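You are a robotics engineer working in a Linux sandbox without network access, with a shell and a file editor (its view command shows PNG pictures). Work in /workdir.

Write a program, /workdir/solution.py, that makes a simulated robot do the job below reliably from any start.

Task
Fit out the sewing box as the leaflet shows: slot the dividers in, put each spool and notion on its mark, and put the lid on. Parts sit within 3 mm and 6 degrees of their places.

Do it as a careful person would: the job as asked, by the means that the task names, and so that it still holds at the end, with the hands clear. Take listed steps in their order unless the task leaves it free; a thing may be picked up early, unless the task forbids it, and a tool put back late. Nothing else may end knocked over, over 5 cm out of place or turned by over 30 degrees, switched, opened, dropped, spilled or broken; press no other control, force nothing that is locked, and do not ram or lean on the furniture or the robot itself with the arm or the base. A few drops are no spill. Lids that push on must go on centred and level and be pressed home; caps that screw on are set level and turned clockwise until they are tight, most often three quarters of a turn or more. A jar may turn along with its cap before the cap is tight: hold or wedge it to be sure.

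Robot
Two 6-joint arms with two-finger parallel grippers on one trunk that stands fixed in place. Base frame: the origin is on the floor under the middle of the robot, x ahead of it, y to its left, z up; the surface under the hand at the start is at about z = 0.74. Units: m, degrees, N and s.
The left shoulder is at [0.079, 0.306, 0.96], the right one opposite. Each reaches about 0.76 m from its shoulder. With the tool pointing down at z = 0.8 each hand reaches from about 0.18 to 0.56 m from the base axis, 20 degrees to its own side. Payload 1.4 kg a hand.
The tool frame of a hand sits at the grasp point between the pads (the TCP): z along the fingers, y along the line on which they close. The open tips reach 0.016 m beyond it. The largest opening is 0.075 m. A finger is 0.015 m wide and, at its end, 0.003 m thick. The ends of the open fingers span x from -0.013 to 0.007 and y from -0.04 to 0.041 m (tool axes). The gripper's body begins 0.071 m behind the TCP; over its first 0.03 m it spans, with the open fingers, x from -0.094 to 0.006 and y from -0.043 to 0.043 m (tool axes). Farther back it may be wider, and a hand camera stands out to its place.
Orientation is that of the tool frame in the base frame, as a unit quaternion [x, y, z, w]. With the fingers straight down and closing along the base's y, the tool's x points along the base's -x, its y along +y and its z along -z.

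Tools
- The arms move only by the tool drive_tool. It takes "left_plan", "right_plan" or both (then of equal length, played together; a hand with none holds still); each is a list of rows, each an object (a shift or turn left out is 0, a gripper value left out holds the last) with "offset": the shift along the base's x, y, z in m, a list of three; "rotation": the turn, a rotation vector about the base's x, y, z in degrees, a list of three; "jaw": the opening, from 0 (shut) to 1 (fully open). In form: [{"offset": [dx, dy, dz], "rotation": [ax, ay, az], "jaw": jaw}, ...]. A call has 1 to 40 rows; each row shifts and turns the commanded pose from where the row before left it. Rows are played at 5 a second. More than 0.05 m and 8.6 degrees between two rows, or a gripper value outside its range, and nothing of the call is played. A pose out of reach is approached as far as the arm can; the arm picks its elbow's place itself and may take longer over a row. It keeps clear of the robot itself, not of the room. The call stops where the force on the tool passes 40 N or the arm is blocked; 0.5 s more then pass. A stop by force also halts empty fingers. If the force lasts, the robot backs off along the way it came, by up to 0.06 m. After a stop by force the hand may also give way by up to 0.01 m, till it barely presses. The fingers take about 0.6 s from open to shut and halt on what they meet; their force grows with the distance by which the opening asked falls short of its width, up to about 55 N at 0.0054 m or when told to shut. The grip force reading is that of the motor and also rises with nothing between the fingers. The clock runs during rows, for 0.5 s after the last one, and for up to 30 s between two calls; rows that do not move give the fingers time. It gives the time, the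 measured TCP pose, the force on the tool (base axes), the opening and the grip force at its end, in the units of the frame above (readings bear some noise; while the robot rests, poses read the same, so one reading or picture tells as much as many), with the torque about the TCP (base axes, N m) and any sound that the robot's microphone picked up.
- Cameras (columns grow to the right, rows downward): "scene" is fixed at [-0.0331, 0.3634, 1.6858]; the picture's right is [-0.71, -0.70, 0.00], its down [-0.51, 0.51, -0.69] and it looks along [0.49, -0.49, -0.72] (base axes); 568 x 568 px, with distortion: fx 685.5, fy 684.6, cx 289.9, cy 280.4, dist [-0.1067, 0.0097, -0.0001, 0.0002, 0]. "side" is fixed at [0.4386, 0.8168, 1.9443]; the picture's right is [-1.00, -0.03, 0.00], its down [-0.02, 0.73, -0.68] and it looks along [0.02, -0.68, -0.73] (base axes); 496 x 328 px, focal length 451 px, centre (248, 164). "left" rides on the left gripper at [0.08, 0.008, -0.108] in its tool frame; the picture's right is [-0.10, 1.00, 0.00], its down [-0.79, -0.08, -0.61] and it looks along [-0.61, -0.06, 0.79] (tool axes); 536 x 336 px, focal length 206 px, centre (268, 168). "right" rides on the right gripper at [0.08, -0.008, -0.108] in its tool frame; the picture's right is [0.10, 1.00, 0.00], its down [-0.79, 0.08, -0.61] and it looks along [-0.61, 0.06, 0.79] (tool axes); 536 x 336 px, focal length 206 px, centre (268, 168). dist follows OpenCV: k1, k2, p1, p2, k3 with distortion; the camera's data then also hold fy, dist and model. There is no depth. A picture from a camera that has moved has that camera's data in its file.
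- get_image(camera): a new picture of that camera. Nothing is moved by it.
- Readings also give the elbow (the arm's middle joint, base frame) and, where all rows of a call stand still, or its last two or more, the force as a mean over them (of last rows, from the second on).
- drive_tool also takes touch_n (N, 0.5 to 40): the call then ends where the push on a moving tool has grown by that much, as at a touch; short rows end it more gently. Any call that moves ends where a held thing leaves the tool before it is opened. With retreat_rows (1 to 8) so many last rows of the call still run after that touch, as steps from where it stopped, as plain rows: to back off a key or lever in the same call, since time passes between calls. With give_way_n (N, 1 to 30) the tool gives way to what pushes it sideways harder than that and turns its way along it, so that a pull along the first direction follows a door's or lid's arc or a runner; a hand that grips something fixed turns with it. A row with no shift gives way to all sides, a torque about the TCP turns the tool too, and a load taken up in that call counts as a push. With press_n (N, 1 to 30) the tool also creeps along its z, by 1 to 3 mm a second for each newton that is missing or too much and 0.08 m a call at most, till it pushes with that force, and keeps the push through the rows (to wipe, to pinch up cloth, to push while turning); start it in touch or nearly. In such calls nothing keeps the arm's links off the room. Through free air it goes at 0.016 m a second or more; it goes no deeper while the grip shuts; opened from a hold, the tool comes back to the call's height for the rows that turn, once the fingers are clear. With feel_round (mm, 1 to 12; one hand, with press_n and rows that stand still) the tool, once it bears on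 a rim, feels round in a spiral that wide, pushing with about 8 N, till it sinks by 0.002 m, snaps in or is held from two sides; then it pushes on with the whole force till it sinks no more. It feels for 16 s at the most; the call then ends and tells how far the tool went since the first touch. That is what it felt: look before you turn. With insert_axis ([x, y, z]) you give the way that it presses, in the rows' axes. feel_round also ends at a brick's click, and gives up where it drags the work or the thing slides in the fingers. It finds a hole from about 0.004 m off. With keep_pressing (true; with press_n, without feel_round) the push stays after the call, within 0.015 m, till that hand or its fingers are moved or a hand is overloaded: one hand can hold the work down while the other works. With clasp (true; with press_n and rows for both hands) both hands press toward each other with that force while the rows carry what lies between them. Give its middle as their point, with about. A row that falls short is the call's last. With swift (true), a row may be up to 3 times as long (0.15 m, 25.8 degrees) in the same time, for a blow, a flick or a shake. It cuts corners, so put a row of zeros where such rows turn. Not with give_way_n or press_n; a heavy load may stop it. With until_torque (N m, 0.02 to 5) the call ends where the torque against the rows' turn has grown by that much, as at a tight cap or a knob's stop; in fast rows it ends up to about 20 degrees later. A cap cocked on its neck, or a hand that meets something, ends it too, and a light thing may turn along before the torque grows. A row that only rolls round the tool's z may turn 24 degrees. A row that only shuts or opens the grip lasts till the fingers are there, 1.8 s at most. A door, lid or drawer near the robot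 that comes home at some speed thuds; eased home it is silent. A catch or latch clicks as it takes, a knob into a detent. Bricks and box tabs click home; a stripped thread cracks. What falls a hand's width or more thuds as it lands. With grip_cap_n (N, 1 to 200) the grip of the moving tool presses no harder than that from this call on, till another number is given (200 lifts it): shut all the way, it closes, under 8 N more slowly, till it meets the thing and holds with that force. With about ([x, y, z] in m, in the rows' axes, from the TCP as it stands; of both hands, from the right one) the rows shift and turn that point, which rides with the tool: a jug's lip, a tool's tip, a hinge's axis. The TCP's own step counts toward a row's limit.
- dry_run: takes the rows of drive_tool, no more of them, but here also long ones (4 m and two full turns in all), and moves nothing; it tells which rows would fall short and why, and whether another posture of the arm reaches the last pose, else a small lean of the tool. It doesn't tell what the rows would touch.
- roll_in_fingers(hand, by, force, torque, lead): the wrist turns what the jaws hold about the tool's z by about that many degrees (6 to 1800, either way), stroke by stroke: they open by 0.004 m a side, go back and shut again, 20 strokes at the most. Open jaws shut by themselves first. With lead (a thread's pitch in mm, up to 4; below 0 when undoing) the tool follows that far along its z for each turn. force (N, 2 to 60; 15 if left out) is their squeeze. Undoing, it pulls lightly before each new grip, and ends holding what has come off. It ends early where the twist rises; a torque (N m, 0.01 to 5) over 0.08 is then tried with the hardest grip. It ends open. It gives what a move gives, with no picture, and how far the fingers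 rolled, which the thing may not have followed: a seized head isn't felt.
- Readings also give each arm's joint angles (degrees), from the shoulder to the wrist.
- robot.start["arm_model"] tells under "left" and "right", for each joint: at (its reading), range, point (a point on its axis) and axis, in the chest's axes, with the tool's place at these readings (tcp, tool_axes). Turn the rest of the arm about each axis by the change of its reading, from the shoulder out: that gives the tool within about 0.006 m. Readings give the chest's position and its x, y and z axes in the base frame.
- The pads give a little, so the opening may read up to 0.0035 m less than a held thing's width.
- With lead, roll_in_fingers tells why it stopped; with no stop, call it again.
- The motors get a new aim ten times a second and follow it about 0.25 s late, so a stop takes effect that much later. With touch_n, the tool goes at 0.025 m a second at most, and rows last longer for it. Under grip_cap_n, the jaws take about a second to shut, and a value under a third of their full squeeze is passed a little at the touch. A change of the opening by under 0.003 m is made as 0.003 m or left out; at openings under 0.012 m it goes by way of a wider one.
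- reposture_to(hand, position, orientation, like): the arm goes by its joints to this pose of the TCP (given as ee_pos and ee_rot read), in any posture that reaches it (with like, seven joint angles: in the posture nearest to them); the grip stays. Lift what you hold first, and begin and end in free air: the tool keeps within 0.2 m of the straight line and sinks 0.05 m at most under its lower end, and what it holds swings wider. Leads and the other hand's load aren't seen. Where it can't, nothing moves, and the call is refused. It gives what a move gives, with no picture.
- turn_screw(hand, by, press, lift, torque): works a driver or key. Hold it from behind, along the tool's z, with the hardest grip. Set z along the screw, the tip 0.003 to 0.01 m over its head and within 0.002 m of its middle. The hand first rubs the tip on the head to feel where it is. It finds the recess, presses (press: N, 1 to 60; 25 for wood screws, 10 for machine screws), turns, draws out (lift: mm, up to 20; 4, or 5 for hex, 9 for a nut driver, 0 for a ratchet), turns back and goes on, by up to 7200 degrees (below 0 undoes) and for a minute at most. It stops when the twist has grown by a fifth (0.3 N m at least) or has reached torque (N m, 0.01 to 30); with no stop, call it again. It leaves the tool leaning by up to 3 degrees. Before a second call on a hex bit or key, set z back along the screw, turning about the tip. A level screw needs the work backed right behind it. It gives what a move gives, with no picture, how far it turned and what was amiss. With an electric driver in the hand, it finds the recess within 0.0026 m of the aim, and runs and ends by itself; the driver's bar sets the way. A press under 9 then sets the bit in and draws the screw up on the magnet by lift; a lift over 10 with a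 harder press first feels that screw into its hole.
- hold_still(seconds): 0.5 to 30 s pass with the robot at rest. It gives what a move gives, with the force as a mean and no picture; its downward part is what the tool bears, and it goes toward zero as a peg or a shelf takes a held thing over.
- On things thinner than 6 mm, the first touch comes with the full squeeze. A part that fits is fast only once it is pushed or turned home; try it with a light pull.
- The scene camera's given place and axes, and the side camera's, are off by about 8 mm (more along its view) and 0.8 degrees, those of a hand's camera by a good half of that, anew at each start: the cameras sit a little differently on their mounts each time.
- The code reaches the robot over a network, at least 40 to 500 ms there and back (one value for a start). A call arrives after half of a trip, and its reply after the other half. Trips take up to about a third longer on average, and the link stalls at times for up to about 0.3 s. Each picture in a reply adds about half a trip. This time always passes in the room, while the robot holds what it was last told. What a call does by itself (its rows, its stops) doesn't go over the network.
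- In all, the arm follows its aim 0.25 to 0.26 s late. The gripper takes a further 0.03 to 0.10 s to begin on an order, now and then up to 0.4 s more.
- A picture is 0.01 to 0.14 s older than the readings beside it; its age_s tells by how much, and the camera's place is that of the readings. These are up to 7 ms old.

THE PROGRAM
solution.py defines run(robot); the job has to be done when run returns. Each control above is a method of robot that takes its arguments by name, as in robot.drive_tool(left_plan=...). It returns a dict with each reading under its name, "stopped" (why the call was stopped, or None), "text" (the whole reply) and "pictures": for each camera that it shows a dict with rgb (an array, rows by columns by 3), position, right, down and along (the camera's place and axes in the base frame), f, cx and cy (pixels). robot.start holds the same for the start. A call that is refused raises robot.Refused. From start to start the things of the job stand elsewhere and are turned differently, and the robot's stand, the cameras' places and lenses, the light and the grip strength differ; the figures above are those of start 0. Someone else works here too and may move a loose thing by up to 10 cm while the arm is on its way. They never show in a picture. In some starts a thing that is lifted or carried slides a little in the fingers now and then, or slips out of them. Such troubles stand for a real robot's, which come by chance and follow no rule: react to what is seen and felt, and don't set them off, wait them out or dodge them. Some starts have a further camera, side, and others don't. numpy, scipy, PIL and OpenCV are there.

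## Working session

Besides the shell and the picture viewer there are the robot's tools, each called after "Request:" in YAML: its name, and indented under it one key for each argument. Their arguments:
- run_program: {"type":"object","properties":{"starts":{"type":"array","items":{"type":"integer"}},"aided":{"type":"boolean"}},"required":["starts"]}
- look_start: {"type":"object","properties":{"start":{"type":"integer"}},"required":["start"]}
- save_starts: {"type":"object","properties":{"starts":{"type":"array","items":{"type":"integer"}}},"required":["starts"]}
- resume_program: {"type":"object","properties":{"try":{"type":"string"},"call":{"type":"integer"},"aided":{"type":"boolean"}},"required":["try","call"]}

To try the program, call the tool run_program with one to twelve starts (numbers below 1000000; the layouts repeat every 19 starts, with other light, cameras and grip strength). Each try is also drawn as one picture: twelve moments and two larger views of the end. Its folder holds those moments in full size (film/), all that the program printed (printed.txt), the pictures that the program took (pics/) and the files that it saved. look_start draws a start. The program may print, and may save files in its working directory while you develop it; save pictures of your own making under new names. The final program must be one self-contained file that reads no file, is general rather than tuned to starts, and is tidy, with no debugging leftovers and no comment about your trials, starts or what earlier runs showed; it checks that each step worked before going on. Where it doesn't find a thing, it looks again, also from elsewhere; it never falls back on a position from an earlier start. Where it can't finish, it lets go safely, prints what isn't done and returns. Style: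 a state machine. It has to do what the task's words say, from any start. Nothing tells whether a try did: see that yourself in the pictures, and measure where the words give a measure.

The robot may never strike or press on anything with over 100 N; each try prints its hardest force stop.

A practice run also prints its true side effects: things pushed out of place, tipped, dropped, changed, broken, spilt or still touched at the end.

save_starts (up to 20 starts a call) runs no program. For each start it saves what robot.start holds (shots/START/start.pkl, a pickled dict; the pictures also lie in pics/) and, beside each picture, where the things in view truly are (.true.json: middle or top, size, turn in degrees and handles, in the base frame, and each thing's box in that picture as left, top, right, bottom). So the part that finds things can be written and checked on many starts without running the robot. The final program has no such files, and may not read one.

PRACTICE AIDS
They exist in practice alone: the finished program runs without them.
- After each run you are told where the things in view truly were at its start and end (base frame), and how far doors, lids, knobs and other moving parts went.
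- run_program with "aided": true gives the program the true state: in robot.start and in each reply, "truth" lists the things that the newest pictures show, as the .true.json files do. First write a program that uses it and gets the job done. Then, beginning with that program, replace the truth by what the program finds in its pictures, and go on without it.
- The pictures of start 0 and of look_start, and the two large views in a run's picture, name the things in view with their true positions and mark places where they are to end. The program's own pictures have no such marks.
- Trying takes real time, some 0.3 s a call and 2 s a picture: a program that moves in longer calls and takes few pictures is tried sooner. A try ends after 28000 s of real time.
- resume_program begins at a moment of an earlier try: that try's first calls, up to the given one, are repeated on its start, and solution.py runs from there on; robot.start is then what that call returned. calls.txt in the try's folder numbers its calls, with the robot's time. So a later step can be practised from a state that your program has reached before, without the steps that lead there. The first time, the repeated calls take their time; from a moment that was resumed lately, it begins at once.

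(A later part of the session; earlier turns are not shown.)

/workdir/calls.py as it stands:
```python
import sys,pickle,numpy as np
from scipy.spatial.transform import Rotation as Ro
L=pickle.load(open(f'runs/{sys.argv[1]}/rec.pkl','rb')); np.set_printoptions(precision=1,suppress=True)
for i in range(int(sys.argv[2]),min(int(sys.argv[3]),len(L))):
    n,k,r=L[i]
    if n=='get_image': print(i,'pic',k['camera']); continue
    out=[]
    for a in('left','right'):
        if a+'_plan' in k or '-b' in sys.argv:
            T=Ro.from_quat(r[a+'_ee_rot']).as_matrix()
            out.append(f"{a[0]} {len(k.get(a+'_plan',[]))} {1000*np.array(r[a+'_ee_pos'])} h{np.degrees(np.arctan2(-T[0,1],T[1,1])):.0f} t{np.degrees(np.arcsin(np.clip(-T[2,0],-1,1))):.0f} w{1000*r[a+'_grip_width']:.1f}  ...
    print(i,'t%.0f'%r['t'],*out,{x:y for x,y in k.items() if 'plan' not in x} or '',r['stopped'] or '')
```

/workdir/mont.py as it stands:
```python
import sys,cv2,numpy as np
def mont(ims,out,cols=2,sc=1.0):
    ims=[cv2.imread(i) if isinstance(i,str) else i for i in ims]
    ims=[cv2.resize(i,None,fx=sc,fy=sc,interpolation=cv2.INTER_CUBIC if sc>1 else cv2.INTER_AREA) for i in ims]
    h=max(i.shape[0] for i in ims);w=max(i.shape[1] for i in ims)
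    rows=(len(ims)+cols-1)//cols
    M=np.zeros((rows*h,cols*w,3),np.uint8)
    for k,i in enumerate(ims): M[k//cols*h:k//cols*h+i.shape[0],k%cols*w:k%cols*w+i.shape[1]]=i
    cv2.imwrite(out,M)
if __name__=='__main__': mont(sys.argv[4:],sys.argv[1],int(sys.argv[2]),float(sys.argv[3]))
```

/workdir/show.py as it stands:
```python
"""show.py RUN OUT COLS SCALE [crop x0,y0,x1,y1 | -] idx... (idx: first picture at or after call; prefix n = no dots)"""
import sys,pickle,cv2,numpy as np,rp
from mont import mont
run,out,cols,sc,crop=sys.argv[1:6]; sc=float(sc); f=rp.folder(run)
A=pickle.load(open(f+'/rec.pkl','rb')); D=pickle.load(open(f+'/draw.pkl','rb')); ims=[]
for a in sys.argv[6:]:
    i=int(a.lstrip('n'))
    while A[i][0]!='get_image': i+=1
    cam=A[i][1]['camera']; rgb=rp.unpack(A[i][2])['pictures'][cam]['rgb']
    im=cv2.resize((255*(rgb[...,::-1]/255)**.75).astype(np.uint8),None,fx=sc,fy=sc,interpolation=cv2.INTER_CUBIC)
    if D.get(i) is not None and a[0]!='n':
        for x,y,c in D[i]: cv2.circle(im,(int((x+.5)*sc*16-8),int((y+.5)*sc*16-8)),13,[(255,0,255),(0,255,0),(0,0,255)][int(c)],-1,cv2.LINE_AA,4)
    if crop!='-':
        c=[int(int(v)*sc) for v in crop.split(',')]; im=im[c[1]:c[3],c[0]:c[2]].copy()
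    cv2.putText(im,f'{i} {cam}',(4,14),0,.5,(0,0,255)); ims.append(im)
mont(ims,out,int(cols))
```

```bash
cd /workdir; awk '/^\[343 /{f=1} /^\[385 /{f=0} f' runs/029_start208/log.txt | cut -c1-140; python calls.py 029_start208 354 376
```

```text
[343 t=745] CHOOSE 
   plan blue spool final 0.02 ('left', 44.8, array([-1. ,  0.3, 42.9]), 10)
[343 t=745] APPROACH blue spool
     look [('blue spool', 95, 0.87)]
     look [('blue spool', 130, 0.75)]
     look [('blue spool', 145, 0.69)]
[349 t=756] GRASP blue spool
   grasp miss [-0.7 -0.1  0.8]
   width 28.0 28.8 26.0
     look [('blue spool', 131, 0.75)]
[354 t=765] CARRY blue spool
[355 t=772] LINE_UP blue spool
     look [('box', 251, 0.84), ('blue spool', 115, 0.59)]
   seen [ 3.9  2.2 54.   3.9  2.2 54. ] [ 1.3  0.1 -0.2]
   centred [-0.7  0.6 33.9 -0.7  0.6 33.9]
     look [('box', 212, 0.76), ('blue spool', 112, 0.74)]
   seen [ 0.3  0.5 32.8  0.3  0.5 32.8] [-0.1  0.3  0.2]
[358 t=775] INSERT blue spool
     look [('box', 204, 0.8), ('blue spool', 104, 0.78)]
   seen [ 0.4 -0.8 25.3  0.4 -0.8 25.3] [0.5 1.1 4.2]
[360 t=778] LOWER blue spool
[363 t=783] LINE_UP blue spool
     look [('box', 214, 0.76), ('blue spool', 109, 0.79)]
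   seen [ 1.   1.5 32.9  1.   1.5 32.9] [-0.5  0.1 -1.3]
   centred [ 0.8 -0.5 34.   0.8 -0.5 34. ]
     look [('box', 213, 0.76), ('blue spool', 109, 0.78)]
   seen [ 0.9 -0.4 33.7  0.9 -0.4 33.7] [ 0.5  0.  -0.6]
[366 t=786] INSERT blue spool
     look [('box', 209, 0.79), ('blue spool', 99, 0.76)]
   seen [ 0.2  1.6 24.7  0.2  1.6 24.7] [-0.1  1.   3.8]
[368 t=795] LOWER blue spool
[371 t=800] LINE_UP blue spool
     look [('box', 213, 0.75), ('blue spool', 109, 0.79)]
   seen [ 0.7  0.4 32.9  0.7  0.4 32.9] [ 0.5 -0.1 -0.9]
[372 t=800] INSERT blue spool
     look [('box', 215, 0.77), ('blue spool', 102, 0.7)]
   seen [ 1.6  2.7 24.4  1.6  2.7 24.4] [-0.4  1.8  2.1]
[374 t=809] LOWER blue spool
[377 t=815] LINE_UP blue spool
     look [('box', 213, 0.76), ('blue spool', 110, 0.79)]
   seen [ 0.4  1.1 32.6  0.4  1.1 32.6] [ 0.1 -0.3 -0.7]
   centred [-0.2  0.2 35.3 -0.2  0.2 35.3]
     look [('box', 212, 0.78), ('blue spool', 111, 0.74)]
   seen [ 0.  -1.1 35.1  0.  -1.1 35.1] [ 0.3  0.6 -0.6]
[382 t=820] INSERT blue spool
     look [('box', 213, 0.78), ('blue spool', 99, 0.82)]
   seen [-0.   2.9 23.8 -0.   2.9 23.8] [-0.9  0.9  2. ]
[384 t=830] LOWER blue spool
[387 t=836] LINE_UP blue spool
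     look [('box', 212, 0.8), ('blue spool', 110, 0.79)]
   seen [ 0.5  1.2 32.8  0.5  1.2 32.8] [ 0.3  0.9 -0.2]
   centred [ 0.6 -0.  35.   0.6 -0.  35. ]
     look [('box', 216, 0.76), ('blue spool', 109, 0.74)]
   seen [ 0.5 -0.4 35.3  0.5 -0.4 35.3] [ 0.4  0.3 -0.1]
[391 t=839] INSERT blue spool
     look [('box', 215, 0.79), ('blue spool', 99, 0.76)]
   seen [ 0.6  2.6 23.8  0.6  2.6 23.8] [-0.7  1.7  2. ]
[393 t=848] LOWER blue spool
[396 t=854] LINE_UP blue spool
     look [('box', 215, 0.77), ('blue spool', 109, 0.73)]
   seen [ 1.5 -0.5 34.5  1.5 -0.5 34.5] [ 0.5 -0.9 -0.1]
   centred [-0.4 -0.4 34.2 -0.4 -0.4 34.2]
     look [('box', 212, 0.79), ('blue spool', 108, 0.83)]
   seen [-0.4 -0.4 34.3 -0.4 -0.4 34.3] [-1.1 -0.1 -1. ]
[400 t=858] INSERT blue spool
     look [('box', 215, 0.79), ('blue spool', 99, 0.72)]
   seen [ 0.3  2.7 23.5  0.3  2.7 23.5] [0.4 0.8 2.9]
[402 t=867] LOWER blue spool
[405 t=873] CARRY blue spool
[406 t=879] SET_DOWN blue spool
     look [('blue spool', 123, 0.76)]
     look [('blue spool', 121, 0.75)]
   set down [-0.2  0.1 -3.5 -0.2  0.1 -3.5] [0.4 0.1 2.7] 1.2
[412 t=888] RELEASE blue spool
[416 t=896] CHECK blue spool
     look [('blue spool', 72, 0.72)]
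[417 t=896] CHOOSE 
   plan blue spool final 0.04 ('left', 44.8, array([-1. ,  0. , 42.9]), 10)
[417 t=896] APPROACH blue spool
     look [('blue spool', 66, 0.81)]
     look [('blue spool', 98, 0.76)]
     look [('blue spool', 104, 0.82)]
[423 t=905] GRASP blue spool
   grasp miss [-0.5  0.1 -0.6]
   width 28.0 28.8 21.3
     look [('blue spool', 114, 0.82)]
[429 t=917] CARRY blue spool
[430 t=923] LINE_UP blue spool
     look [('box', 234, 0.85), ('blue spool', 109, 0.62)]
   seen [ 0.6  4.2 53.9  0.6  4.2 53.9] [ 0.2 -0.2  1. ]
   centred [ 0.   0.  35.3  0.   0.  35.3]
     look [('box', 208, 0.83), ('blue spool', 111, 0.71)]
   seen [ 0.6  0.6 34.1  0.6  0.6 34.1] [ 0.6 -0.3  0. ]
[435 t=928] INSERT blue spool
     look [('box', 196, 0.89), ('blue spool', 101, 0.81)]
   seen [ 1.2 -0.8 25.   1.2 -0.8 25. ] [-0.9 -0.5  3.3]
[437 t=931] LOWER blue spool
[440 t=937] LINE_UP blue spool
     look [('box', 203, 0.85), ('blue spool', 109, 0.8)]
   seen [-0.1  1.  34.3 -0.1  1.  34.3] [-1.1  0.1 -0.3]
   centred [ 0.3 -0.2 35.1  0.3 -0.2 35.1]
     look [('box', 206, 0.81), ('blue spool', 108, 0.83)]
   seen [-0.4  0.8 35.6 -0.4  0.8 35.6] [ 0.8 -0.3  0.2]
[443 t=939] INSERT blue spool
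     look [('box', 192, 0.87), ('blue spool', 100, 0.79)]
   seen [ 1.5 -0.5 24.6  1.5 -0.5 24.6] [0.5 0.7 3.3]
[445 t=949] LOWER blue spool
[448 t=954] LINE_UP blue spool
     look [('box', 206, 0.83), ('blue spool', 108, 0.83)]
   seen [ 0.4  0.7 34.   0.4  0.7 34. ] [ 0.2 -1.  -0.4]
[449 t=954] INSERT blue spool
     look [('box', 192, 0.89), ('blue spool', 100, 0.76)]
   seen [ 1.   1.1 24.6  1.   1.1 24.6] [0.5 0.9 3.8]
[451 t=963] LOWER blue spool
[454 t=969] LINE_UP blue spool
     look [('box', 200, 0.89), ('blue spool', 111, 0.82)]
   seen [ 0.  -1.1 32.8  0.  -1.1 32.8] [-0.5 -0.2 -0.5]
   centred [ 0.2  0.7 35.   0.2  0.7 35. ]
     look [('box', 206, 0.85), ('blue spool', 111, 0.79)]
   seen [ 0.3  1.2 35.3  0.3  1.2 35.3] [ 0.4 -0.2  0.7]
   centred [ 0.6 -0.1 34.9  0.6 -0.1 34.9]
     look [('box', 206, 0.82), ('blue spool', 110, 0.8)]
   seen [-0.1  0.7 34.7 -0.1  0.7 34.7] [-1.   0.5 -0.1]
[461 t=977] INSERT blue spool
     look [('box', 193, 0.84), ('blue spool', 103, 0.82)]
   seen [ 1.   1.7 25.1  1.   1.7 25.1] [0.5 0.3 3.5]
[463 t=986] LOWER blue spool
[466 t=992] LINE_UP blue spool
     look [('box', 200, 0.86), ('blue spool', 111, 0.79)]
   seen [ 0.6 -0.4 33.2  0.6 -0.4 33.2] [ 0.3 -0.4 -0.8]
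[467 t=992] INSERT blue spool
     look [('box', 193, 0.87), ('blue spool', 100, 0.82)]
   seen [ 4.  -0.  18.6  4.  -0.  18.6] [-0.3  1.   0.6]
[469 t=1001] LOWER blue spool
   centred [3.5 0.8 3.1 3.5 0.8 3.1]
     look [('box', 190, 0.88), ('blue spool', 96, 0.77)]
   seen [3.6 0.1 1.2 3.6 0.1 1.2] [ 0.4 -0.6  0.7]
   centred [1.9 0.6 3.2 1.9 0.6 3.2]
     look [('box', 191, 0.87), ('blue spool', 96, 0.78)]
   seen [ 3.2  0.  -0.8  3.2  0.  -0.8] [-0.2 -2.3  1.1]
[482 t=1019] RELEASE blue spool
[486 t=1028] CHECK blue spool
     look [('box', 231, 0.84), ('blue spool', 61, 0.73)]
   misfit blue spool [-0.1 -0.4 -0.2] 2.4 deg 0.4
[487 t=1028] CHOOSE 
   plan teal spool final 0.12 ('right', 44.8, array([-0.7, -0.8, 42.9]), 10)
[487 t=1028] APPROACH teal spool
     look [('teal spool', 72, 0.64)]
     look [('teal spool', 105, 0.76)]
     look [('teal spool', 121, 0.82)]
[494 t=1045] GRASP teal spool
   grasp miss [-0.5 -0.4  0.6]
   width 28.0 28.8 26.2
     look [('teal spool', 131, 0.77)]
[499 t=1055] CARRY teal spool
[500 t=1060] LINE_UP teal spool
     look [('box', 320, 0.84), ('teal spool', 139, 0.56)]
   seen [ 3.3  0.  51.8  3.3  0.  51.8] [-0.3 -0.6  0.3]
   centred [-0.   0.2 33.8 -0.   0.2 33.8]
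     look [('box', 292, 0.84), ('teal spool', 137, 0.65)]
   seen [ 0.2  1.4 33.1  0.2  1.4 33.1] [-1.1  0.2 -0.6]
   centred [ 0.6  0.2 35.4  0.6  0.2 35.4]
     look [('box', 291, 0.83), ('teal spool', 135, 0.63)]
   seen [ 0.6 -0.5 35.   0.6 -0.5 35. ] [ 0.2 -0.6 -0.4]
[506 t=1067] INSERT teal spool
     look [('box', 259, 0.82), ('teal spool', 124, 0.63)]
   seen [ 1.4  1.9 18.9  1.4  1.9 18.9] [0.1 0.3 0.1]
[508 t=1070] LOWER teal spool
   centred [1.8 1.3 3.6 1.8 1.3 3.6]
     look [('box', 229, 0.84), ('teal spool', 93, 0.85)]
   seen [ 1.4  1.7 -1.8  1.4  1.7 -1.8] [-1.3  0.1  0.4]
   centred [1.6 0.8 3.3 1.6 0.8 3.3]
     look [('box', 229, 0.83), ('teal spool', 94, 0.84)]
   seen [ 1.4  1.3 -2.7  1.4  1.3 -2.7] [0.3 1.5 1.1]
[521 t=1089] RELEASE teal spool
[525 t=1097] CHECK teal spool
     look [('box', 272, 0.81), ('teal spool', 83, 0.7)]
   misfit teal spool [-0.1  0.2 -0.1] 1.5 deg -48.7
[526 t=1097] CHOOSE 
   plan needle case final 0.04 ('left', 32.4, array([-1. ,  0.3, 43.9]), 10)
[526 t=1097] APPROACH needle case
     look [('needle case', 61, 0.86)]
     look [('needle case', 72, 0.78)]
     look [('needle case', 80, 0.78)]
[533 t=1114] GRASP needle case
   grasp miss [0.1 0.5 1.1]
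   width 15.7 16.4 16.2
     look [('needle case', 59, 0.84)]
[539 t=1125] CARRY needle case
[540 t=1131] LINE_UP needle case
     look [('box', 316, 0.76), ('needle case', 56, 0.7)]
   seen [ 0.4  1.3 41.9  0.4  1.3 41.9] [0.2 0.9 0.1]
   centred [ 0.4  0.2 24.8  0.4  0.2 24.8]
     look [('box', 308, 0.72), ('needle case', 56, 0.77)]
   seen [ 0.2  0.3 24.8  0.2  0.3 24.8] [-1.1  0.2 -0.5]
[544 t=1135] INSERT needle case
     look [('box', 285, 0.74), ('needle case', 40, 0.81)]
   seen [-0.2  0.4  8.  -0.2  0.4  8. ] [ 0.4 -0.2 -0.7]
[546 t=1138] LOWER needle case
   centred [ 0.1 -0.   1.4  0.1 -0.   1.4]
     look [('box', 262, 0.71), ('needle case', 37, 0.87)]
   seen [ 0.9  0.6 -1.   0.9  0.6 -1. ] [-1.2  0.   1.2]
[550 t=1144] RELEASE needle case
[554 t=1153] CHECK needle case
     look [('box', 277, 0.73), ('needle case', 43, 0.88)]
   misfit needle case [ 0.3 -1.  -0. ] 0.6 deg 48.0
[555 t=1153] CHOOSE 
   plan thimble final 1.36 ('left', 32, array([-4.6,  1.8, 23.2]), 30)
[555 t=1153] APPROACH thimble
     look [('thimble', 42, 0.99)]
     look [('thimble', 45, 0.98)]
     look [('thimble', 45, 0.89)]
[561 t=1164] GRASP thimble
   grasp miss [-0.5 -0.2  0.2]
   width 16.8 16 13.2
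     look [('thimble', 30, 0.87)]
[568 t=1176] CARRY thimble
[569 t=1183] LINE_UP thimble
     look [('box', 287, 0.79), ('thimble', 24, 0.84)]
   seen [-0.2  4.5 43.6 -0.2  4.5 43.6] [0.1 1.1 0. ]
   centred [-0.3  0.1 24.9 -0.3  0.1 24.9]
     look [('box', 247, 0.83), ('thimble', 15, 0.97)]
   seen [-0.3 -0.1 25.  -0.3 -0.1 25. ] [ 0.4 -0.1 -0.5]
[573 t=1187] INSERT thimble
     look [('box', 215, 0.82), ('thimble', 0, 0.0)]
   seen [-0.7  0.4  9.5 -0.7  0.4  9.5] [0.8 0.3 0.5]
[575 t=1190] LOWER thimble
   centred [-0.3  0.6  2.6 -0.3  0.6  2.6]
     look [('box', 199, 0.81), ('thimble', 0, 0.0)]
   seen [-0.4  0.5 -0.4 -0.4  0.5 -0.4] [-1.1  0.6  3.1]
[579 t=1196] RELEASE thimble
[583 t=1205] CHECK thimble
     look [('box', 281, 0.83), ('thimble', 1, 1.0)]
   misfit thimble [ 0.5  0.  -0. ] 0.1 deg 21.7
[584 t=1205] CHOOSE 
   plan pin tin final 0.00 ('right', 55, array([-1. , -0.3, 40.9]), 10)
[584 t=1205] APPROACH pin tin
     look [('pin tin', 166, 0.91)]
     look [('pin tin', 187, 0.88)]
     look [('pin tin', 193, 0.89)]
[591 t=1220] GRASP pin tin
   grasp miss [ 0.2 -0.6  0.8]
   width 38.1 39 15.9
     look [('pin tin', 189, 0.89)]
[596 t=1230] CARRY pin tin
[597 t=1237] LINE_UP pin tin
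     look [('box', 207, 0.84), ('pin tin', 188, 0.84)]
   seen [ 1.4 -0.  52.3  1.4 -0.  52.3] [-0.2 -0.5  0.6]
   centred [ 0.7 -1.2 32.4  0.7 -1.2 32.4]
     look [('box', 212, 0.84), ('pin tin', 189, 0.8), ('thimble', 54, 0.27)]
   seen [ 0.1 -0.4 32.2  0.1 -0.4 32.2] [0.5 0.  0.1]
[600 t=1240] INSERT pin tin
     look [('box', 212, 0.81), ('pin tin', 191, 0.75), ('thimble', 56, 0.18)]
   seen [ 0.9 -1.3 17.5  0.9 -1.3 17.5] [ 0.  -0.7 -1.3]
[602 t=1243] LOWER pin tin
   centred [ 0.2 -0.5  2.   0.2 -0.5  2. ]
     look [('box', 229, 0.77), ('pin tin', 182, 0.87), ('thimble', 57, 0.21)]
   seen [ 0.5 -0.9 -0.2  0.5 -0.9 -0.2] [0.5 0.4 0.2]
[606 t=1249] RELEASE pin tin
[610 t=1258] CHECK pin tin
     look [('box', 229, 0.81), ('pin tin', 168, 0.9)]
   misfit pin tin [-0.8 -0.7 -0.1] 0.2 deg -62.1
[611 t=1258] CHOOSE 
   plan measuring tape final 0.41 ('right', 54, array([-1.4, -1. , 23.8]), 10)
[611 t=1258] APPROACH measuring tape
     look [('measuring tape', 65, 0.87)]
     look [('measuring tape', 67, 0.72)]
     look [('measuring tape', 75, 0.65)]
[617 t=1271] GRASP measuring tape
   grasp miss [-0.8 -0.8  0.3]
   width 36.7 38 16.3
     look [('measuring tape', 58, 0.8)]
[623 t=1282] CARRY measuring tape
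[624 t=1289] LINE_UP measuring tape
     look [('box', 234, 0.87), ('measuring tape', 49, 0.81), ('thimble', 51, 0.22)]
   seen [-0.7  2.1 52.5 -0.7  2.1 52.5] [ 0.4 -0.5  0.4]
   centred [ 0.9  0.3 32.5  0.9  0.3 32.5]
     look [('box', 230, 0.83), ('measuring tape', 57, 0.68), ('thimble', 55, 0.18)]
   seen [ 0.1  0.7 32.3  0.1  0.7 32.3] [-0.2 -0.4  0.5]
[627 t=1292] INSERT measuring tape
     look [('box', 228, 0.82), ('measuring tape', 56, 0.65), ('thimble', 52, 0.25)]
   seen [-0.1 -0.1 17.3 -0.1 -0.1 17.3] [-0.9 -1.  -0.1]
[629 t=1296] LOWER measuring tape
   centred [-0.1 -0.2  2.6 -0.1 -0.2  2.6]
     look [('box', 202, 0.8), ('measuring tape', 41, 0.73), ('thimble', 49, 0.16)]
   seen [ 1.3 -0.4 -0.   1.3 -0.4 -0. ] [0.9 0.8 2. ]
   centred [-0.5 -0.1  3.5 -0.5 -0.1  3.5]
     look [('box', 204, 0.78), ('measuring tape', 40, 0.7), ('thimble', 48, 0.18)]
   seen [-0.3  1.9 -0.1 -0.3  1.9 -0.1] [-0.4 -0.6  2. ]
   centred [-0.4  0.2  2.7 -0.4  0.2  2.7]
     look [('box', 199, 0.78), ('measuring tape', 39, 0.74)]
   seen [-0.4  0.5 -0.  -0.4  0.5 -0. ] [-0.2  0.6  2.7]
[645 t=1321] RELEASE measuring tape
[649 t=1330] CHECK measuring tape
     look [('box', 251, 0.86), ('measuring tape', 58, 0.63), ('thimble', 52, 0.2)]
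   misfit measuring tape [ 0.5  0.1 -0.1] 0.0 deg 53.8
[650 t=1330] CHOOSE 
   plan pincushion final 0.81 ('left', 62, array([-0.9,  0.5, 28.9]), 10)
[650 t=1330] APPROACH pincushion
     look [('pincushion', 123, 0.77)]
     look [('pincushion', 134, 0.75)]
     look [('pincushion', 136, 0.7)]
[657 t=1348] GRASP pincushion
   grasp miss [0.2 0.  1. ]
   width 45.8 46 11.7
     look [('pincushion', 143, 0.66), ('thimble', 25, 0.06)]
[662 t=1357] CARRY pincushion
[663 t=1364] LINE_UP pincushion
     look [('box', 168, 0.84), ('pincushion', 142, 0.68)]
   seen [ 3.   0.1 50.8  3.   0.1 50.8] [ 0.  -0.3  0.4]
   centred [-1.2  0.7 31.5 -1.2  0.7 31.5]
     look [('box', 151, 0.73), ('pincushion', 136, 0.7)]
   seen [-0.5  0.9 31.6 -0.5  0.9 31.6] [ 1.5  0.  -0.4]
[666 t=1367] INSERT pincushion
     look [('box', 116, 0.74), ('pincushion', 142, 0.64), ('thimble', 11, 0.18)]
   seen [-0.4  0.4 19.1 -0.4  0.4 19.1] [ 0.2 -0.3 -0.3]
[668 t=1370] LOWER pincushion
   centred [-0.1 -0.1  3.9 -0.1 -0.1  3.9]
     look [('box', 104, 0.76), ('pincushion', 114, 0.45)]
   seen [ 0.7 -0.9  0.4  0.7 -0.9  0.4] [0.2 0.6 1.8]
   centred [0.1 0.9 2.7 0.1 0.9 2.7]
     look [('box', 104, 0.74), ('pincushion', 113, 0.42)]
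   seen [-0.6 -0.1  0.8 -0.6 -0.1  0.8] [-0.2 -0.1  2. ]
[680 t=1388] RELEASE pincushion
[684 t=1398] CHECK pincushion
     look [('box', 189, 0.81), ('pincushion', 132, 0.51)]
   misfit pincushion [-0.5 -0.9  0.1] 0.0 deg -58.9
[685 t=1398] CHOOSE 
[685 t=1398] REVIEW pincushion
     look [('box', 345, 0.66), ('long divider', 116, 0.75), ('first short divider', 65, 0.68), ('second short divider', 61, 0.74), ('pincush
     follow thimble 47 0.38 [  1.2 328.5 328.7]
     follow thimble 38 0.51 [  1.2 328.5  -4.9]
     follow thimble 43 0.4 [  1.2 328.5 323.5]
     follow thimble 35 0.49 [  1.2 328.5   6.6]
     relocate thimble 0.57 [270.8  59.5 757.3]
     look [('box', 239, 0.78), ('long divider', 100, 0.62), ('first short divider', 76, 0.84), ('second short divider', 35, 0.98), ('pincush
     follow teal spool 31 0.47 [ 1.7 33.1 53.6]
     follow teal spool 24 0.39 [ 1.7 33.1 38.6]
     follow teal spool 31 0.78 [ 1.7 33.1 60.5]
     follow teal spool 31 0.84 [ 1.7 33.1 60.5]
   misfit long divider [-0.1 -0.1 -0.7] 0.5 deg 0.1
   misfit first short divider [ 0.3  0.3 -0.6] 0.1 deg -0.0
   misfit second short divider [ 0.3  0.  -0.7] 0.5 deg 0.1
   misfit yellow spool [ 0.4 -0.3 -0.1] 0.2 deg -67.9
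   misfit pink spool [-0.9  0.2 -0.3] 0.6 deg -15.4
   misfit blue spool [ 0.7 -0.4 -0.1] 0.2 deg 0.4
   misfit teal spool [ 0.2  0.7 -0.3] 1.2 deg -48.6
   misfit needle case [ 0.4 -0.7 -0.2] 0.4 deg 48.0
   misfit thimble [-1.9  0.3 -0.1] 0.9 deg 21.7
   misfit pin tin [-0.9 -0.5  0. ] 0.1 deg -62.1
   misfit measuring tape [ 0.4  0.2 -0. ] 0.2 deg 53.8
   misfit pincushion [-0.8 -1.4 -0.3] 0.3 deg -58.9
[690 t=1418] CHOOSE 
   plan lid final 1.41 ('right', 39.4, array([ 2. ,  2. , 55.3]), 28)
[690 t=1418] APPROACH lid
     look [('lid', 319, 0.97)]
     look [('lid', 331, 0.98)]
     look [('lid', 327, 0.95)]
[696 t=1432] GRASP lid
   grasp miss [ 0.4 -0.7  1.2]
   width 22.700000000000003 23.4 53.4
     look [('lid', 323, 0.93)]
[703 t=1445] CARRY lid
   watcher [230.  231.1  87.1]
[706 t=1463] LINE_UP lid
     look [('box', 171, 0.77), ('lid', 469, 0.85), ('measuring tape', 10, 0.25)]
   seen [ 1.2  0.2 26.2  1.9 -1.  28.2] [ 0.1  0.7 -1.4]
   centred [-1.4  2.  12.1 -0.5  0.5 13.7]
     look [('box', 124, 0.87), ('lid', 484, 0.84)]
   seen [-1.   2.6 11.5  0.   1.  13.3] [ 0.9 -0.2 -1.6]
   centred [ 0.1  0.  11.6  0.5 -0.7 12.9]
     look [('box', 130, 0.83), ('lid', 495, 0.84)]
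   seen [ 0.1  0.8 11.   0.7 -0.1 13. ] [-0.6 -1.3 -1.5]
[718 t=1476] INSERT lid
     look [('box', 91, 0.98), ('lid', 492, 0.89)]
   seen [-0.8 -0.6  0.9 -1.2 -0.1 -0.3] [-0.7 -0.8 -0.4]
[721 t=1486] LOWER lid
     look [('box', 91, 0.98), ('lid', 492, 0.88)]
   seen [-0.9 -0.1  0.7 -1.1  0.1 -0.4] [ 0.5 -0.7  0.5]
[724 t=1489] RELEASE lid
[728 t=1499] CHECK lid
     look [('lid', 510, 0.89)]
   misfit lid [0.7 0.1 0.1] 0.1 deg -0.0
[730 t=1499] CHOOSE 
[730 t=1499] FINISH 
354 pic left
355 t772 l 32 [276.  -43.1 848.4] h-75 t9 w28.0 F[ 1.3  0.1 -0.2]  
356 pic left
357 t775 l 5 [272.2 -40.  828.1] h-76 t9 w28.0 F[-0.1  0.3  0.2]  
358 pic left
359 t778 l 8 [272.3 -40.1 821. ] h-76 t9 w28.0 F[0.5 1.1 4.2]  
360 pic left
361 t780 l 7 [272.7 -40.2 820.2] h-76 t9 w28.0 F[-0.2  0.7 10.6]  
362 t782 l 3 [272.7 -40.1 820.9] h-76 t9 w28.0 F[ 0.9 -0.3 -0.5]  
363 t783 l 4 [274.5 -39.3 829.3] h-76 t8 w28.0 F[-0.5  0.1 -1.3]  
364 pic left
365 t786 l 4 [272.9 -39.6 830.3] h-76 t9 w28.0 F[ 0.5  0.  -0.6]  
366 pic left
367 t795 l 38 [273.8 -38.5 820.9] h-75 t9 w28.0 F[-0.1  1.   3.8]  
368 pic left
369 t798 l 7 [272.8 -39.2 820.3] h-75 t9 w28.0 F[-1.4  1.4  9.4]  
370 t799 l 3 [274.  -38.9 820.9] h-75 t9 w28.0 F[-0.6  0.9  0.2]  
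371 t800 l 4 [273.2 -39.  829.6] h-76 t9 w28.0 F[ 0.5 -0.1 -0.9]  
372 pic left
373 t809 l 38 [274.7 -39.1 820.7] h-75 t9 w28.0 F[-0.4  1.8  2.1]  
374 pic left
375 t812 l 7 [273.6 -40.  820.2] h-75 t9 w28.0 F[-0.8  1.9  9.3]  
```

```bash
cd /workdir && awk '/^\[324 /{f=1} /^\[360 /{f=0} f' runs/029_start204/log.txt | grep -v look | cut -c1-140; python calls.py 029_start204 336 350; export OMP_NUM_THREADS=1; python show.py 029_start208 v/a.png 3 2.5 170,40,370,220 358 361 364
```

```text
[324 t=708] CHOOSE 
   plan blue spool final 0.01 ('left', 44.8, array([-1. ,  0.2, 42.9]), 10)
[324 t=708] APPROACH blue spool
[330 t=719] GRASP blue spool
   grasp miss [-0.3 -0.3 -0.2]
   width 27.7 28.8 26.1
[334 t=726] CARRY blue spool
[335 t=733] LINE_UP blue spool
   seen [ 2.6  3.7 56.4  2.6  3.7 56.4] [ 0.  -0.3 -0.4]
   centred [-0.4  1.2 36.4 -0.4  1.2 36.4]
   seen [ 0.   0.6 35.9  0.   0.6 35.9] [-0.2  0.3  1.2]
[341 t=740] INSERT blue spool
   seen [ 0.1  0.1 24.9  0.1  0.1 24.9] [-0.5 -0.1  3.8]
[343 t=743] LOWER blue spool
[346 t=749] LINE_UP blue spool
   seen [-0.6 -0.4 36.  -0.6 -0.4 36. ] [ 0.6 -0.6 -0.8]
[347 t=749] INSERT blue spool
   seen [ 0.7 -0.2 24.9  0.7 -0.2 24.9] [-0.4  0.4  2.6]
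[349 t=758] LOWER blue spool
[352 t=764] LINE_UP blue spool
   seen [-0.1  0.5 34.2 -0.1  0.5 34.2] [ 0.1  0.8 -0.5]
[353 t=764] INSERT blue spool
   seen [ 0.2 -1.1 24.8  0.2 -1.1 24.8] [-0.8  1.4  1.8]
[355 t=773] LOWER blue spool
[358 t=778] LINE_UP blue spool
   seen [ 0.2 -1.  35.1  0.2 -1.  35.1] [-0.2 -0.5 -1.6]
   centred [ 0.2 -0.3 35.1  0.2 -0.3 35.1]
   seen [-0.   0.1 35.1 -0.   0.1 35.1] [-0.5  0.5 -1.2]
[361 t=781] INSERT blue spool
   seen [-0.9  1.1 24.9 -0.9  1.1 24.9] [-1.3  0.3  2.3]
[363 t=790] LOWER blue spool
[366 t=796] LINE_UP blue spool
   seen [ 0.  -0.6 35.2  0.  -0.6 35.2] [ 0.9  0.8 -0.9]
[367 t=796] INSERT blue spool
   seen [ 0.2  2.  24.7  0.2  2.  24.7] [-0.2  0.9  1.8]
[369 t=805] LOWER blue spool
[372 t=811] LINE_UP blue spool
   seen [-0.3 -0.5 37.1 -0.3 -0.5 37.1] [-0.3 -0.4 -0.6]
[373 t=811] INSERT blue spool
   seen [ 1.4  3.5 24.6  1.4  3.5 24.6] [-0.5  1.   2.4]
[375 t=820] LOWER blue spool
[378 t=825] CARRY blue spool
[379 t=832] SET_DOWN blue spool
   set down [ 1.  -0.3 -3.1  1.  -0.3 -3.1] [-1.1  0.5  2.4] 0.3
[385 t=841] RELEASE blue spool
[389 t=849] CHECK blue spool
[390 t=849] CHOOSE 
   plan blue spool final 0.01 ('left', 44.8, array([-1. ,  0.4, 42.9]), 10)
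[390 t=849] APPROACH blue spool
[396 t=858] GRASP blue spool
   grasp miss [ 0.4  0.4 -0.6]
   width 28.1 28.8 21.3
[400 t=866] CARRY blue spool
[401 t=873] LINE_UP blue spool
   seen [ 3.4  3.  55.9  3.4  3.  55.9] [0.5 0.7 0.1]
   centred [-0.7 -0.4 34.8 -0.7 -0.4 34.8]
   seen [ 0.3 -0.  33.4  0.3 -0.  33.4] [-0.3  0.8 -0.5]
[406 t=879] INSERT blue spool
   seen [ 3.4 -0.9 19.8  3.4 -0.9 19.8] [-0.1 -0.1  0.2]
[408 t=882] LOWER blue spool
   centred [ 3.1 -1.3  2.8  3.1 -1.3  2.8]
   seen [ 2.6 -1.2  0.8  2.6 -1.2  0.8] [ 0.2 -0.9  0.4]
   centred [ 1.5 -0.3  2.9  1.5 -0.3  2.9]
   seen [ 2.3 -1.  -1.4  2.3 -1.  -1.4] [ 0.4 -0.6  1.1]
[421 t=901] RELEASE blue spool
[425 t=910] CHECK blue spool
   misfit blue spool [-0.9 -0.2 -0.2] 0.5 deg 36.5
[426 t=910] CHOOSE 
   plan teal spool final 0.14 ('right', 44.8, array([-1.7, -1.1, 42.6]), 20)
[426 t=910] APPROACH teal spool
[433 t=927] GRASP teal spool
   grasp miss [-0.8 -0.2  0.3]
   width 28.1 28.8 25.7
[437 t=936] CARRY teal spool
[438 t=941] LINE_UP teal spool
   seen [ 0.7 -4.7 58.5  0.7 -4.7 58.5] [-0.2  0.4  0.7]
   centred [-0.2 -0.2 35.5 -0.2 -0.2 35.5]
   seen [-0.5 -0.1 35.6 -0.5 -0.1 35.6] [0.3 1.  0.2]
[444 t=948] INSERT teal spool
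   seen [-0.2 -0.2 19.4 -0.2 -0.2 19.4] [-0.7 -0.8 -0.3]
[446 t=951] LOWER teal spool
   centred [-0.2 -0.4  3.1 -0.2 -0.4  3.1]
   seen [-0.4 -0.3  0.8 -0.4 -0.3  0.8] [ 0.  -1.8  3.8]
[451 t=958] RELEASE teal spool
[455 t=967] CHECK teal spool
   misfit teal spool [ 0.3 -0.4  0.1] 0.2 deg -33.6
[456 t=967] CHOOSE 
   plan needle case final 0.11 ('right', 32.4, array([-1.7, -1.1, 43.6]), 20)
[456 t=967] APPROACH needle case
[462 t=980] GRASP needle case
   grasp miss [-0.6 -0.1  0.1]
   width 15.8 16.4 16.5
[467 t=990] CARRY needle case
[468 t=998] LINE_UP needle case
   seen [ 2.7 -2.  47.6  2.7 -2.  47.6] [ 0.5 -0.3  0.7]
   centred [ 0.3 -0.3 24.5  0.3 -0.3 24.5]
   seen [-0.1  0.3 24.2 -0.1  0.3 24.2] [-0.7 -1.1  0.5]
[474 t=1005] INSERT needle case
   seen [-0.5 -0.2 10.  -0.5 -0.2 10. ] [-0.1  0.3  0.2]
[476 t=1008] LOWER needle case
   centred [0.2 0.1 4.8 0.2 0.1 4.8]
   seen [ 0.9 -0.5 -0.6  0.9 -0.5 -0.6] [-0.7  0.3  1.9]
[480 t=1013] RELEASE needle case
[484 t=1022] CHECK needle case
   misfit needle case [-0.5 -1.  -0.1] 0.5 deg -49.0
[485 t=1022] CHOOSE 
   plan thimble final 0.75 ('right', 32, array([-2.8, -1.9, 23.9]), 20)
[485 t=1022] APPROACH thimble
[491 t=1034] GRASP thimble
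   grasp miss [ 0.5 -0.2  0.3]
   width 16.6 16 8.6
[496 t=1044] CARRY thimble
[497 t=1051] LINE_UP thimble
   seen [ 3.  -4.4 49.   3.  -4.4 49. ] [-0.9  0.1  0.1]
   centred [ 0.7  0.1 24.5  0.7  0.1 24.5]
   seen [ 0.6 -0.2 24.3  0.6 -0.2 24.3] [-0.6 -0.5  1. ]
[500 t=1054] INSERT thimble
   seen [ 0.7  0.5 10.   0.7  0.5 10. ] [ 0.7 -0.4  0.4]
[502 t=1057] LOWER thimble
   centred [-0.3 -0.5  3.  -0.3 -0.5  3. ]
   seen [ 0.8 -0.1 -0.2  0.8 -0.1 -0.2] [ 0.2 -0.8  1.8]
[507 t=1064] RELEASE thimble
[511 t=1073] CHECK thimble
   misfit thimble [ 0.3 -0.5 -0. ] 0.2 deg -33.8
[512 t=1073] CHOOSE 
   plan pin tin final 0.01 ('right', 55, array([-1. , -0.4, 40.9]), 10)
[512 t=1073] APPROACH pin tin
[518 t=1084] GRASP pin tin
   grasp miss [-0.5  1.  -0.3]
   width 38.199999999999996 39 16.4
[524 t=1097] CARRY pin tin
[525 t=1105] LINE_UP pin tin
   seen [ 2.1 -1.8 52.3  2.1 -1.8 52.3] [-1.   0.4  0.2]
   centred [-0.3 -1.5 31.5 -0.3 -1.5 31.5]
   seen [-0.2 -1.4 31.4 -0.2 -1.4 31.4] [ 0.1 -0.4 -1.4]
[529 t=1109] INSERT pin tin
   seen [-0.5 -0.  16.6 -0.5 -0.  16.6] [-2.4 -2.5 -0.7]
[531 t=1112] LOWER pin tin
   centred [0.6 0.2 5.2 0.6 0.2 5.2]
   seen [-0.7 -0.3 -0.5 -0.7 -0.3 -0.5] [-1.9 -3.1  0.3]
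[536 t=1120] RELEASE pin tin
[540 t=1129] CHECK pin tin
   misfit pin tin [-1.1  0.9 -0. ] 0.3 deg -66.0
[541 t=1129] CHOOSE 
   plan measuring tape final 0.43 ('right', 54, array([-1. , -1.4, 23.8]), 10)
[541 t=1129] APPROACH measuring tape
[547 t=1142] GRASP measuring tape
   grasp miss [-0.5  0.7  0.5]
   width 37.1 38 16.0
[552 t=1152] CARRY measuring tape
[553 t=1158] LINE_UP measuring tape
   seen [ 1.   1.  53.7  1.   1.  53.7] [ 1.8  1.8 -0.1]
   centred [ 0.6 -1.3 31.7  0.6 -1.3 31.7]
   seen [ 1.3 -0.7 32.1  1.3 -0.7 32.1] [ 0.3 -0.5  0.3]
[556 t=1160] INSERT measuring tape
   seen [ 0.3  0.2 15.7  0.3  0.2 15.7] [1.7 1.8 0. ]
[558 t=1164] LOWER measuring tape
   centred [ 1.4 -0.1  2.4  1.4 -0.1  2.4]
   seen [-1.6  0.  -0.3 -1.6  0.  -0.3] [-0.2 -0.7  1.6]
   centred [-0.4 -0.1  2.1 -0.4 -0.1  2.1]
   seen [-0.2 -0.3 -0.3 -0.2 -0.3 -0.3] [-0.3 -0.5  2.4]
[569 t=1179] RELEASE measuring tape
[573 t=1188] CHECK measuring tape
   misfit measuring tape [-0.1  0.6 -0. ] 0.1 deg 35.3
[574 t=1188] CHOOSE 
   plan pincushion final 0.75 ('left', 62, array([-0.6,  0.8, 28.9]), 10)
[574 t=1188] APPROACH pincushion
[581 t=1206] GRASP pincushion
   grasp miss [ 0.4  1.  -0.8]
   width 45.0 46 14.5
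[585 t=1215] CARRY pincushion
[586 t=1222] LINE_UP pincushion
   seen [ 1.1 -1.8 56.2  1.1 -1.8 56.2] [0.4 0.4 0.6]
   centred [-1.9 -0.6 32.7 -1.9 -0.6 32.7]
   seen [-1.9 -0.4 32.9 -1.9 -0.4 32.9] [0.6 0.6 0.3]
[589 t=1224] INSERT pincushion
   seen [-1.4  0.8 16.9 -1.4  0.8 16.9] [-0.1 -0.3 -0.6]
[591 t=1227] LOWER pincushion
   centred [ 0.1 -0.3  2.7  0.1 -0.3  2.7]
   seen [ 0.2 -0.2  1.   0.2 -0.2  1. ] [-0.2  0.3  1.2]
[596 t=1234] RELEASE pincushion
[600 t=1243] CHECK pincushion
   misfit pincushion [ 0.3 -1.6  0.1] 0.0 deg -36.8
[601 t=1243] CHOOSE 
[601 t=1243] REVIEW pincushion
   misfit long divider [-0.1 -0.2 -0.8] 0.3 deg -0.0
   misfit first short divider [ 0.2  0.3 -0.9] 0.2 deg 0.0
   misfit second short divider [-0.4  0.5 -0.8] 0.8 deg 0.1
   misfit yellow spool [ 0.8  0.3 -0.2] 0.3 deg 51.4
   misfit pink spool [ 1.  -0.6 -0. ] 3.2 deg 75.3
   misfit blue spool [ 0.1  0.  -0.2] 0.6 deg 36.4
   misfit teal spool [ 1.  -0.1 -0.3] 0.1 deg -33.6
   misfit needle case [-0.5 -0.8 -0.3] 0.3 deg -49.0
   misfit thimble [ 0.6 -0.5 -0.3] 0.1 deg -33.8
   misfit pin tin [-1.1  0.9 -0.1] 0.1 deg -66.0
   misfit measuring tape [-0.1  0.5 -0. ] 0.3 deg 35.3
   misfit pincushion [ 0.3 -2.  -0.1] 0.4 deg -36.8
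[606 t=1262] CHOOSE 
   plan lid final 0.44 ('right', 32.4, array([-0.7,  0.4, 55.9]), 8)
[606 t=1262] APPROACH lid
[612 t=1278] GRASP lid
   grasp miss [-0.3  0.  -0.3]
   width 22.700000000000003 23.4 54.3
[618 t=1290] CARRY lid
   watcher [257.2 229.8  85.9]
[621 t=1313] LINE_UP lid
   seen [-1.4 -1.5 32.8 -0.9 -2.2 31.9] [-0.6 -0.1 -1.1]
   centred [-2.4  0.8 10.7 -2.2  0.5 10.5]
   seen [-1.7  1.5 10.6 -2.   1.9 10.8] [-0.6  0.1 -2.3]
   centred [-0.6 -0.1 12.5 -0.7  0.2 12.5]
   seen [-1.   0.  12.4 -1.2  0.3 12.3] [-0.4  0.6 -1.6]
   centred [-0.5  0.1 12.3 -0.8  0.6 12.7]
   seen [-0.8 -0.1 12.4 -1.   0.3 12.5] [-0.2 -0.3 -1.8]
[641 t=1336] INSERT lid
   seen [ 0.8 -0.9  2.5  0.6 -0.5  1.1] [-0.1 -0.2 -0.5]
[644 t=1346] LOWER lid
   seen [ 1.  -1.1  0.7  0.6 -0.6  0.6] [ 0.2  0.5 -0.1]
[647 t=1349] RELEASE lid
[651 t=1358] CHECK lid
   misfit lid [ 0.8 -0.4  0.4] 0.2 deg -0.0
[653 t=1358] CHOOSE 
[653 t=1358] FINISH 
336 pic left
337 t735 l 5 [266.8 -44.9 828.6] h-88 t10 w27.7 F[-0.2 -0.2 -0.3]  
338 t737 l 4 [269.2 -43.2 827.7] h-88 t11 w27.7 F[ 0.6 -0.5 -0.3]  
339 t738 l 4 [266.5 -42.8 826.7] h-88 t11 w27.7 F[-0.3 -1.   0.3]  
340 t740 l 4 [269.2 -42.6 828.9] h-88 t10 w27.7 F[-0.2  0.3  1.2]  
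341 pic left
342 t743 l 8 [268.2 -42.9 817.6] h-87 t11 w27.7 F[-0.5 -0.1  3.8]  
343 pic left
344 t746 l 7 [267.4 -43.3 816.8] h-88 t11 w27.7 F[0.5 1.  8.6]  
345 t747 l 3 [266.7 -43.  818. ] h-88 t11 w27.7 F[-0.1 -0.4 -0.3]  
346 t749 l 4 [267.8 -42.4 829.2] h-88 t10 w27.7 F[ 0.6 -0.6 -0.8]  
347 pic left
348 t758 l 38 [267.6 -43.6 817.6] h-88 t11 w27.7 F[-0.4  0.4  2.6]  
349 pic left
```

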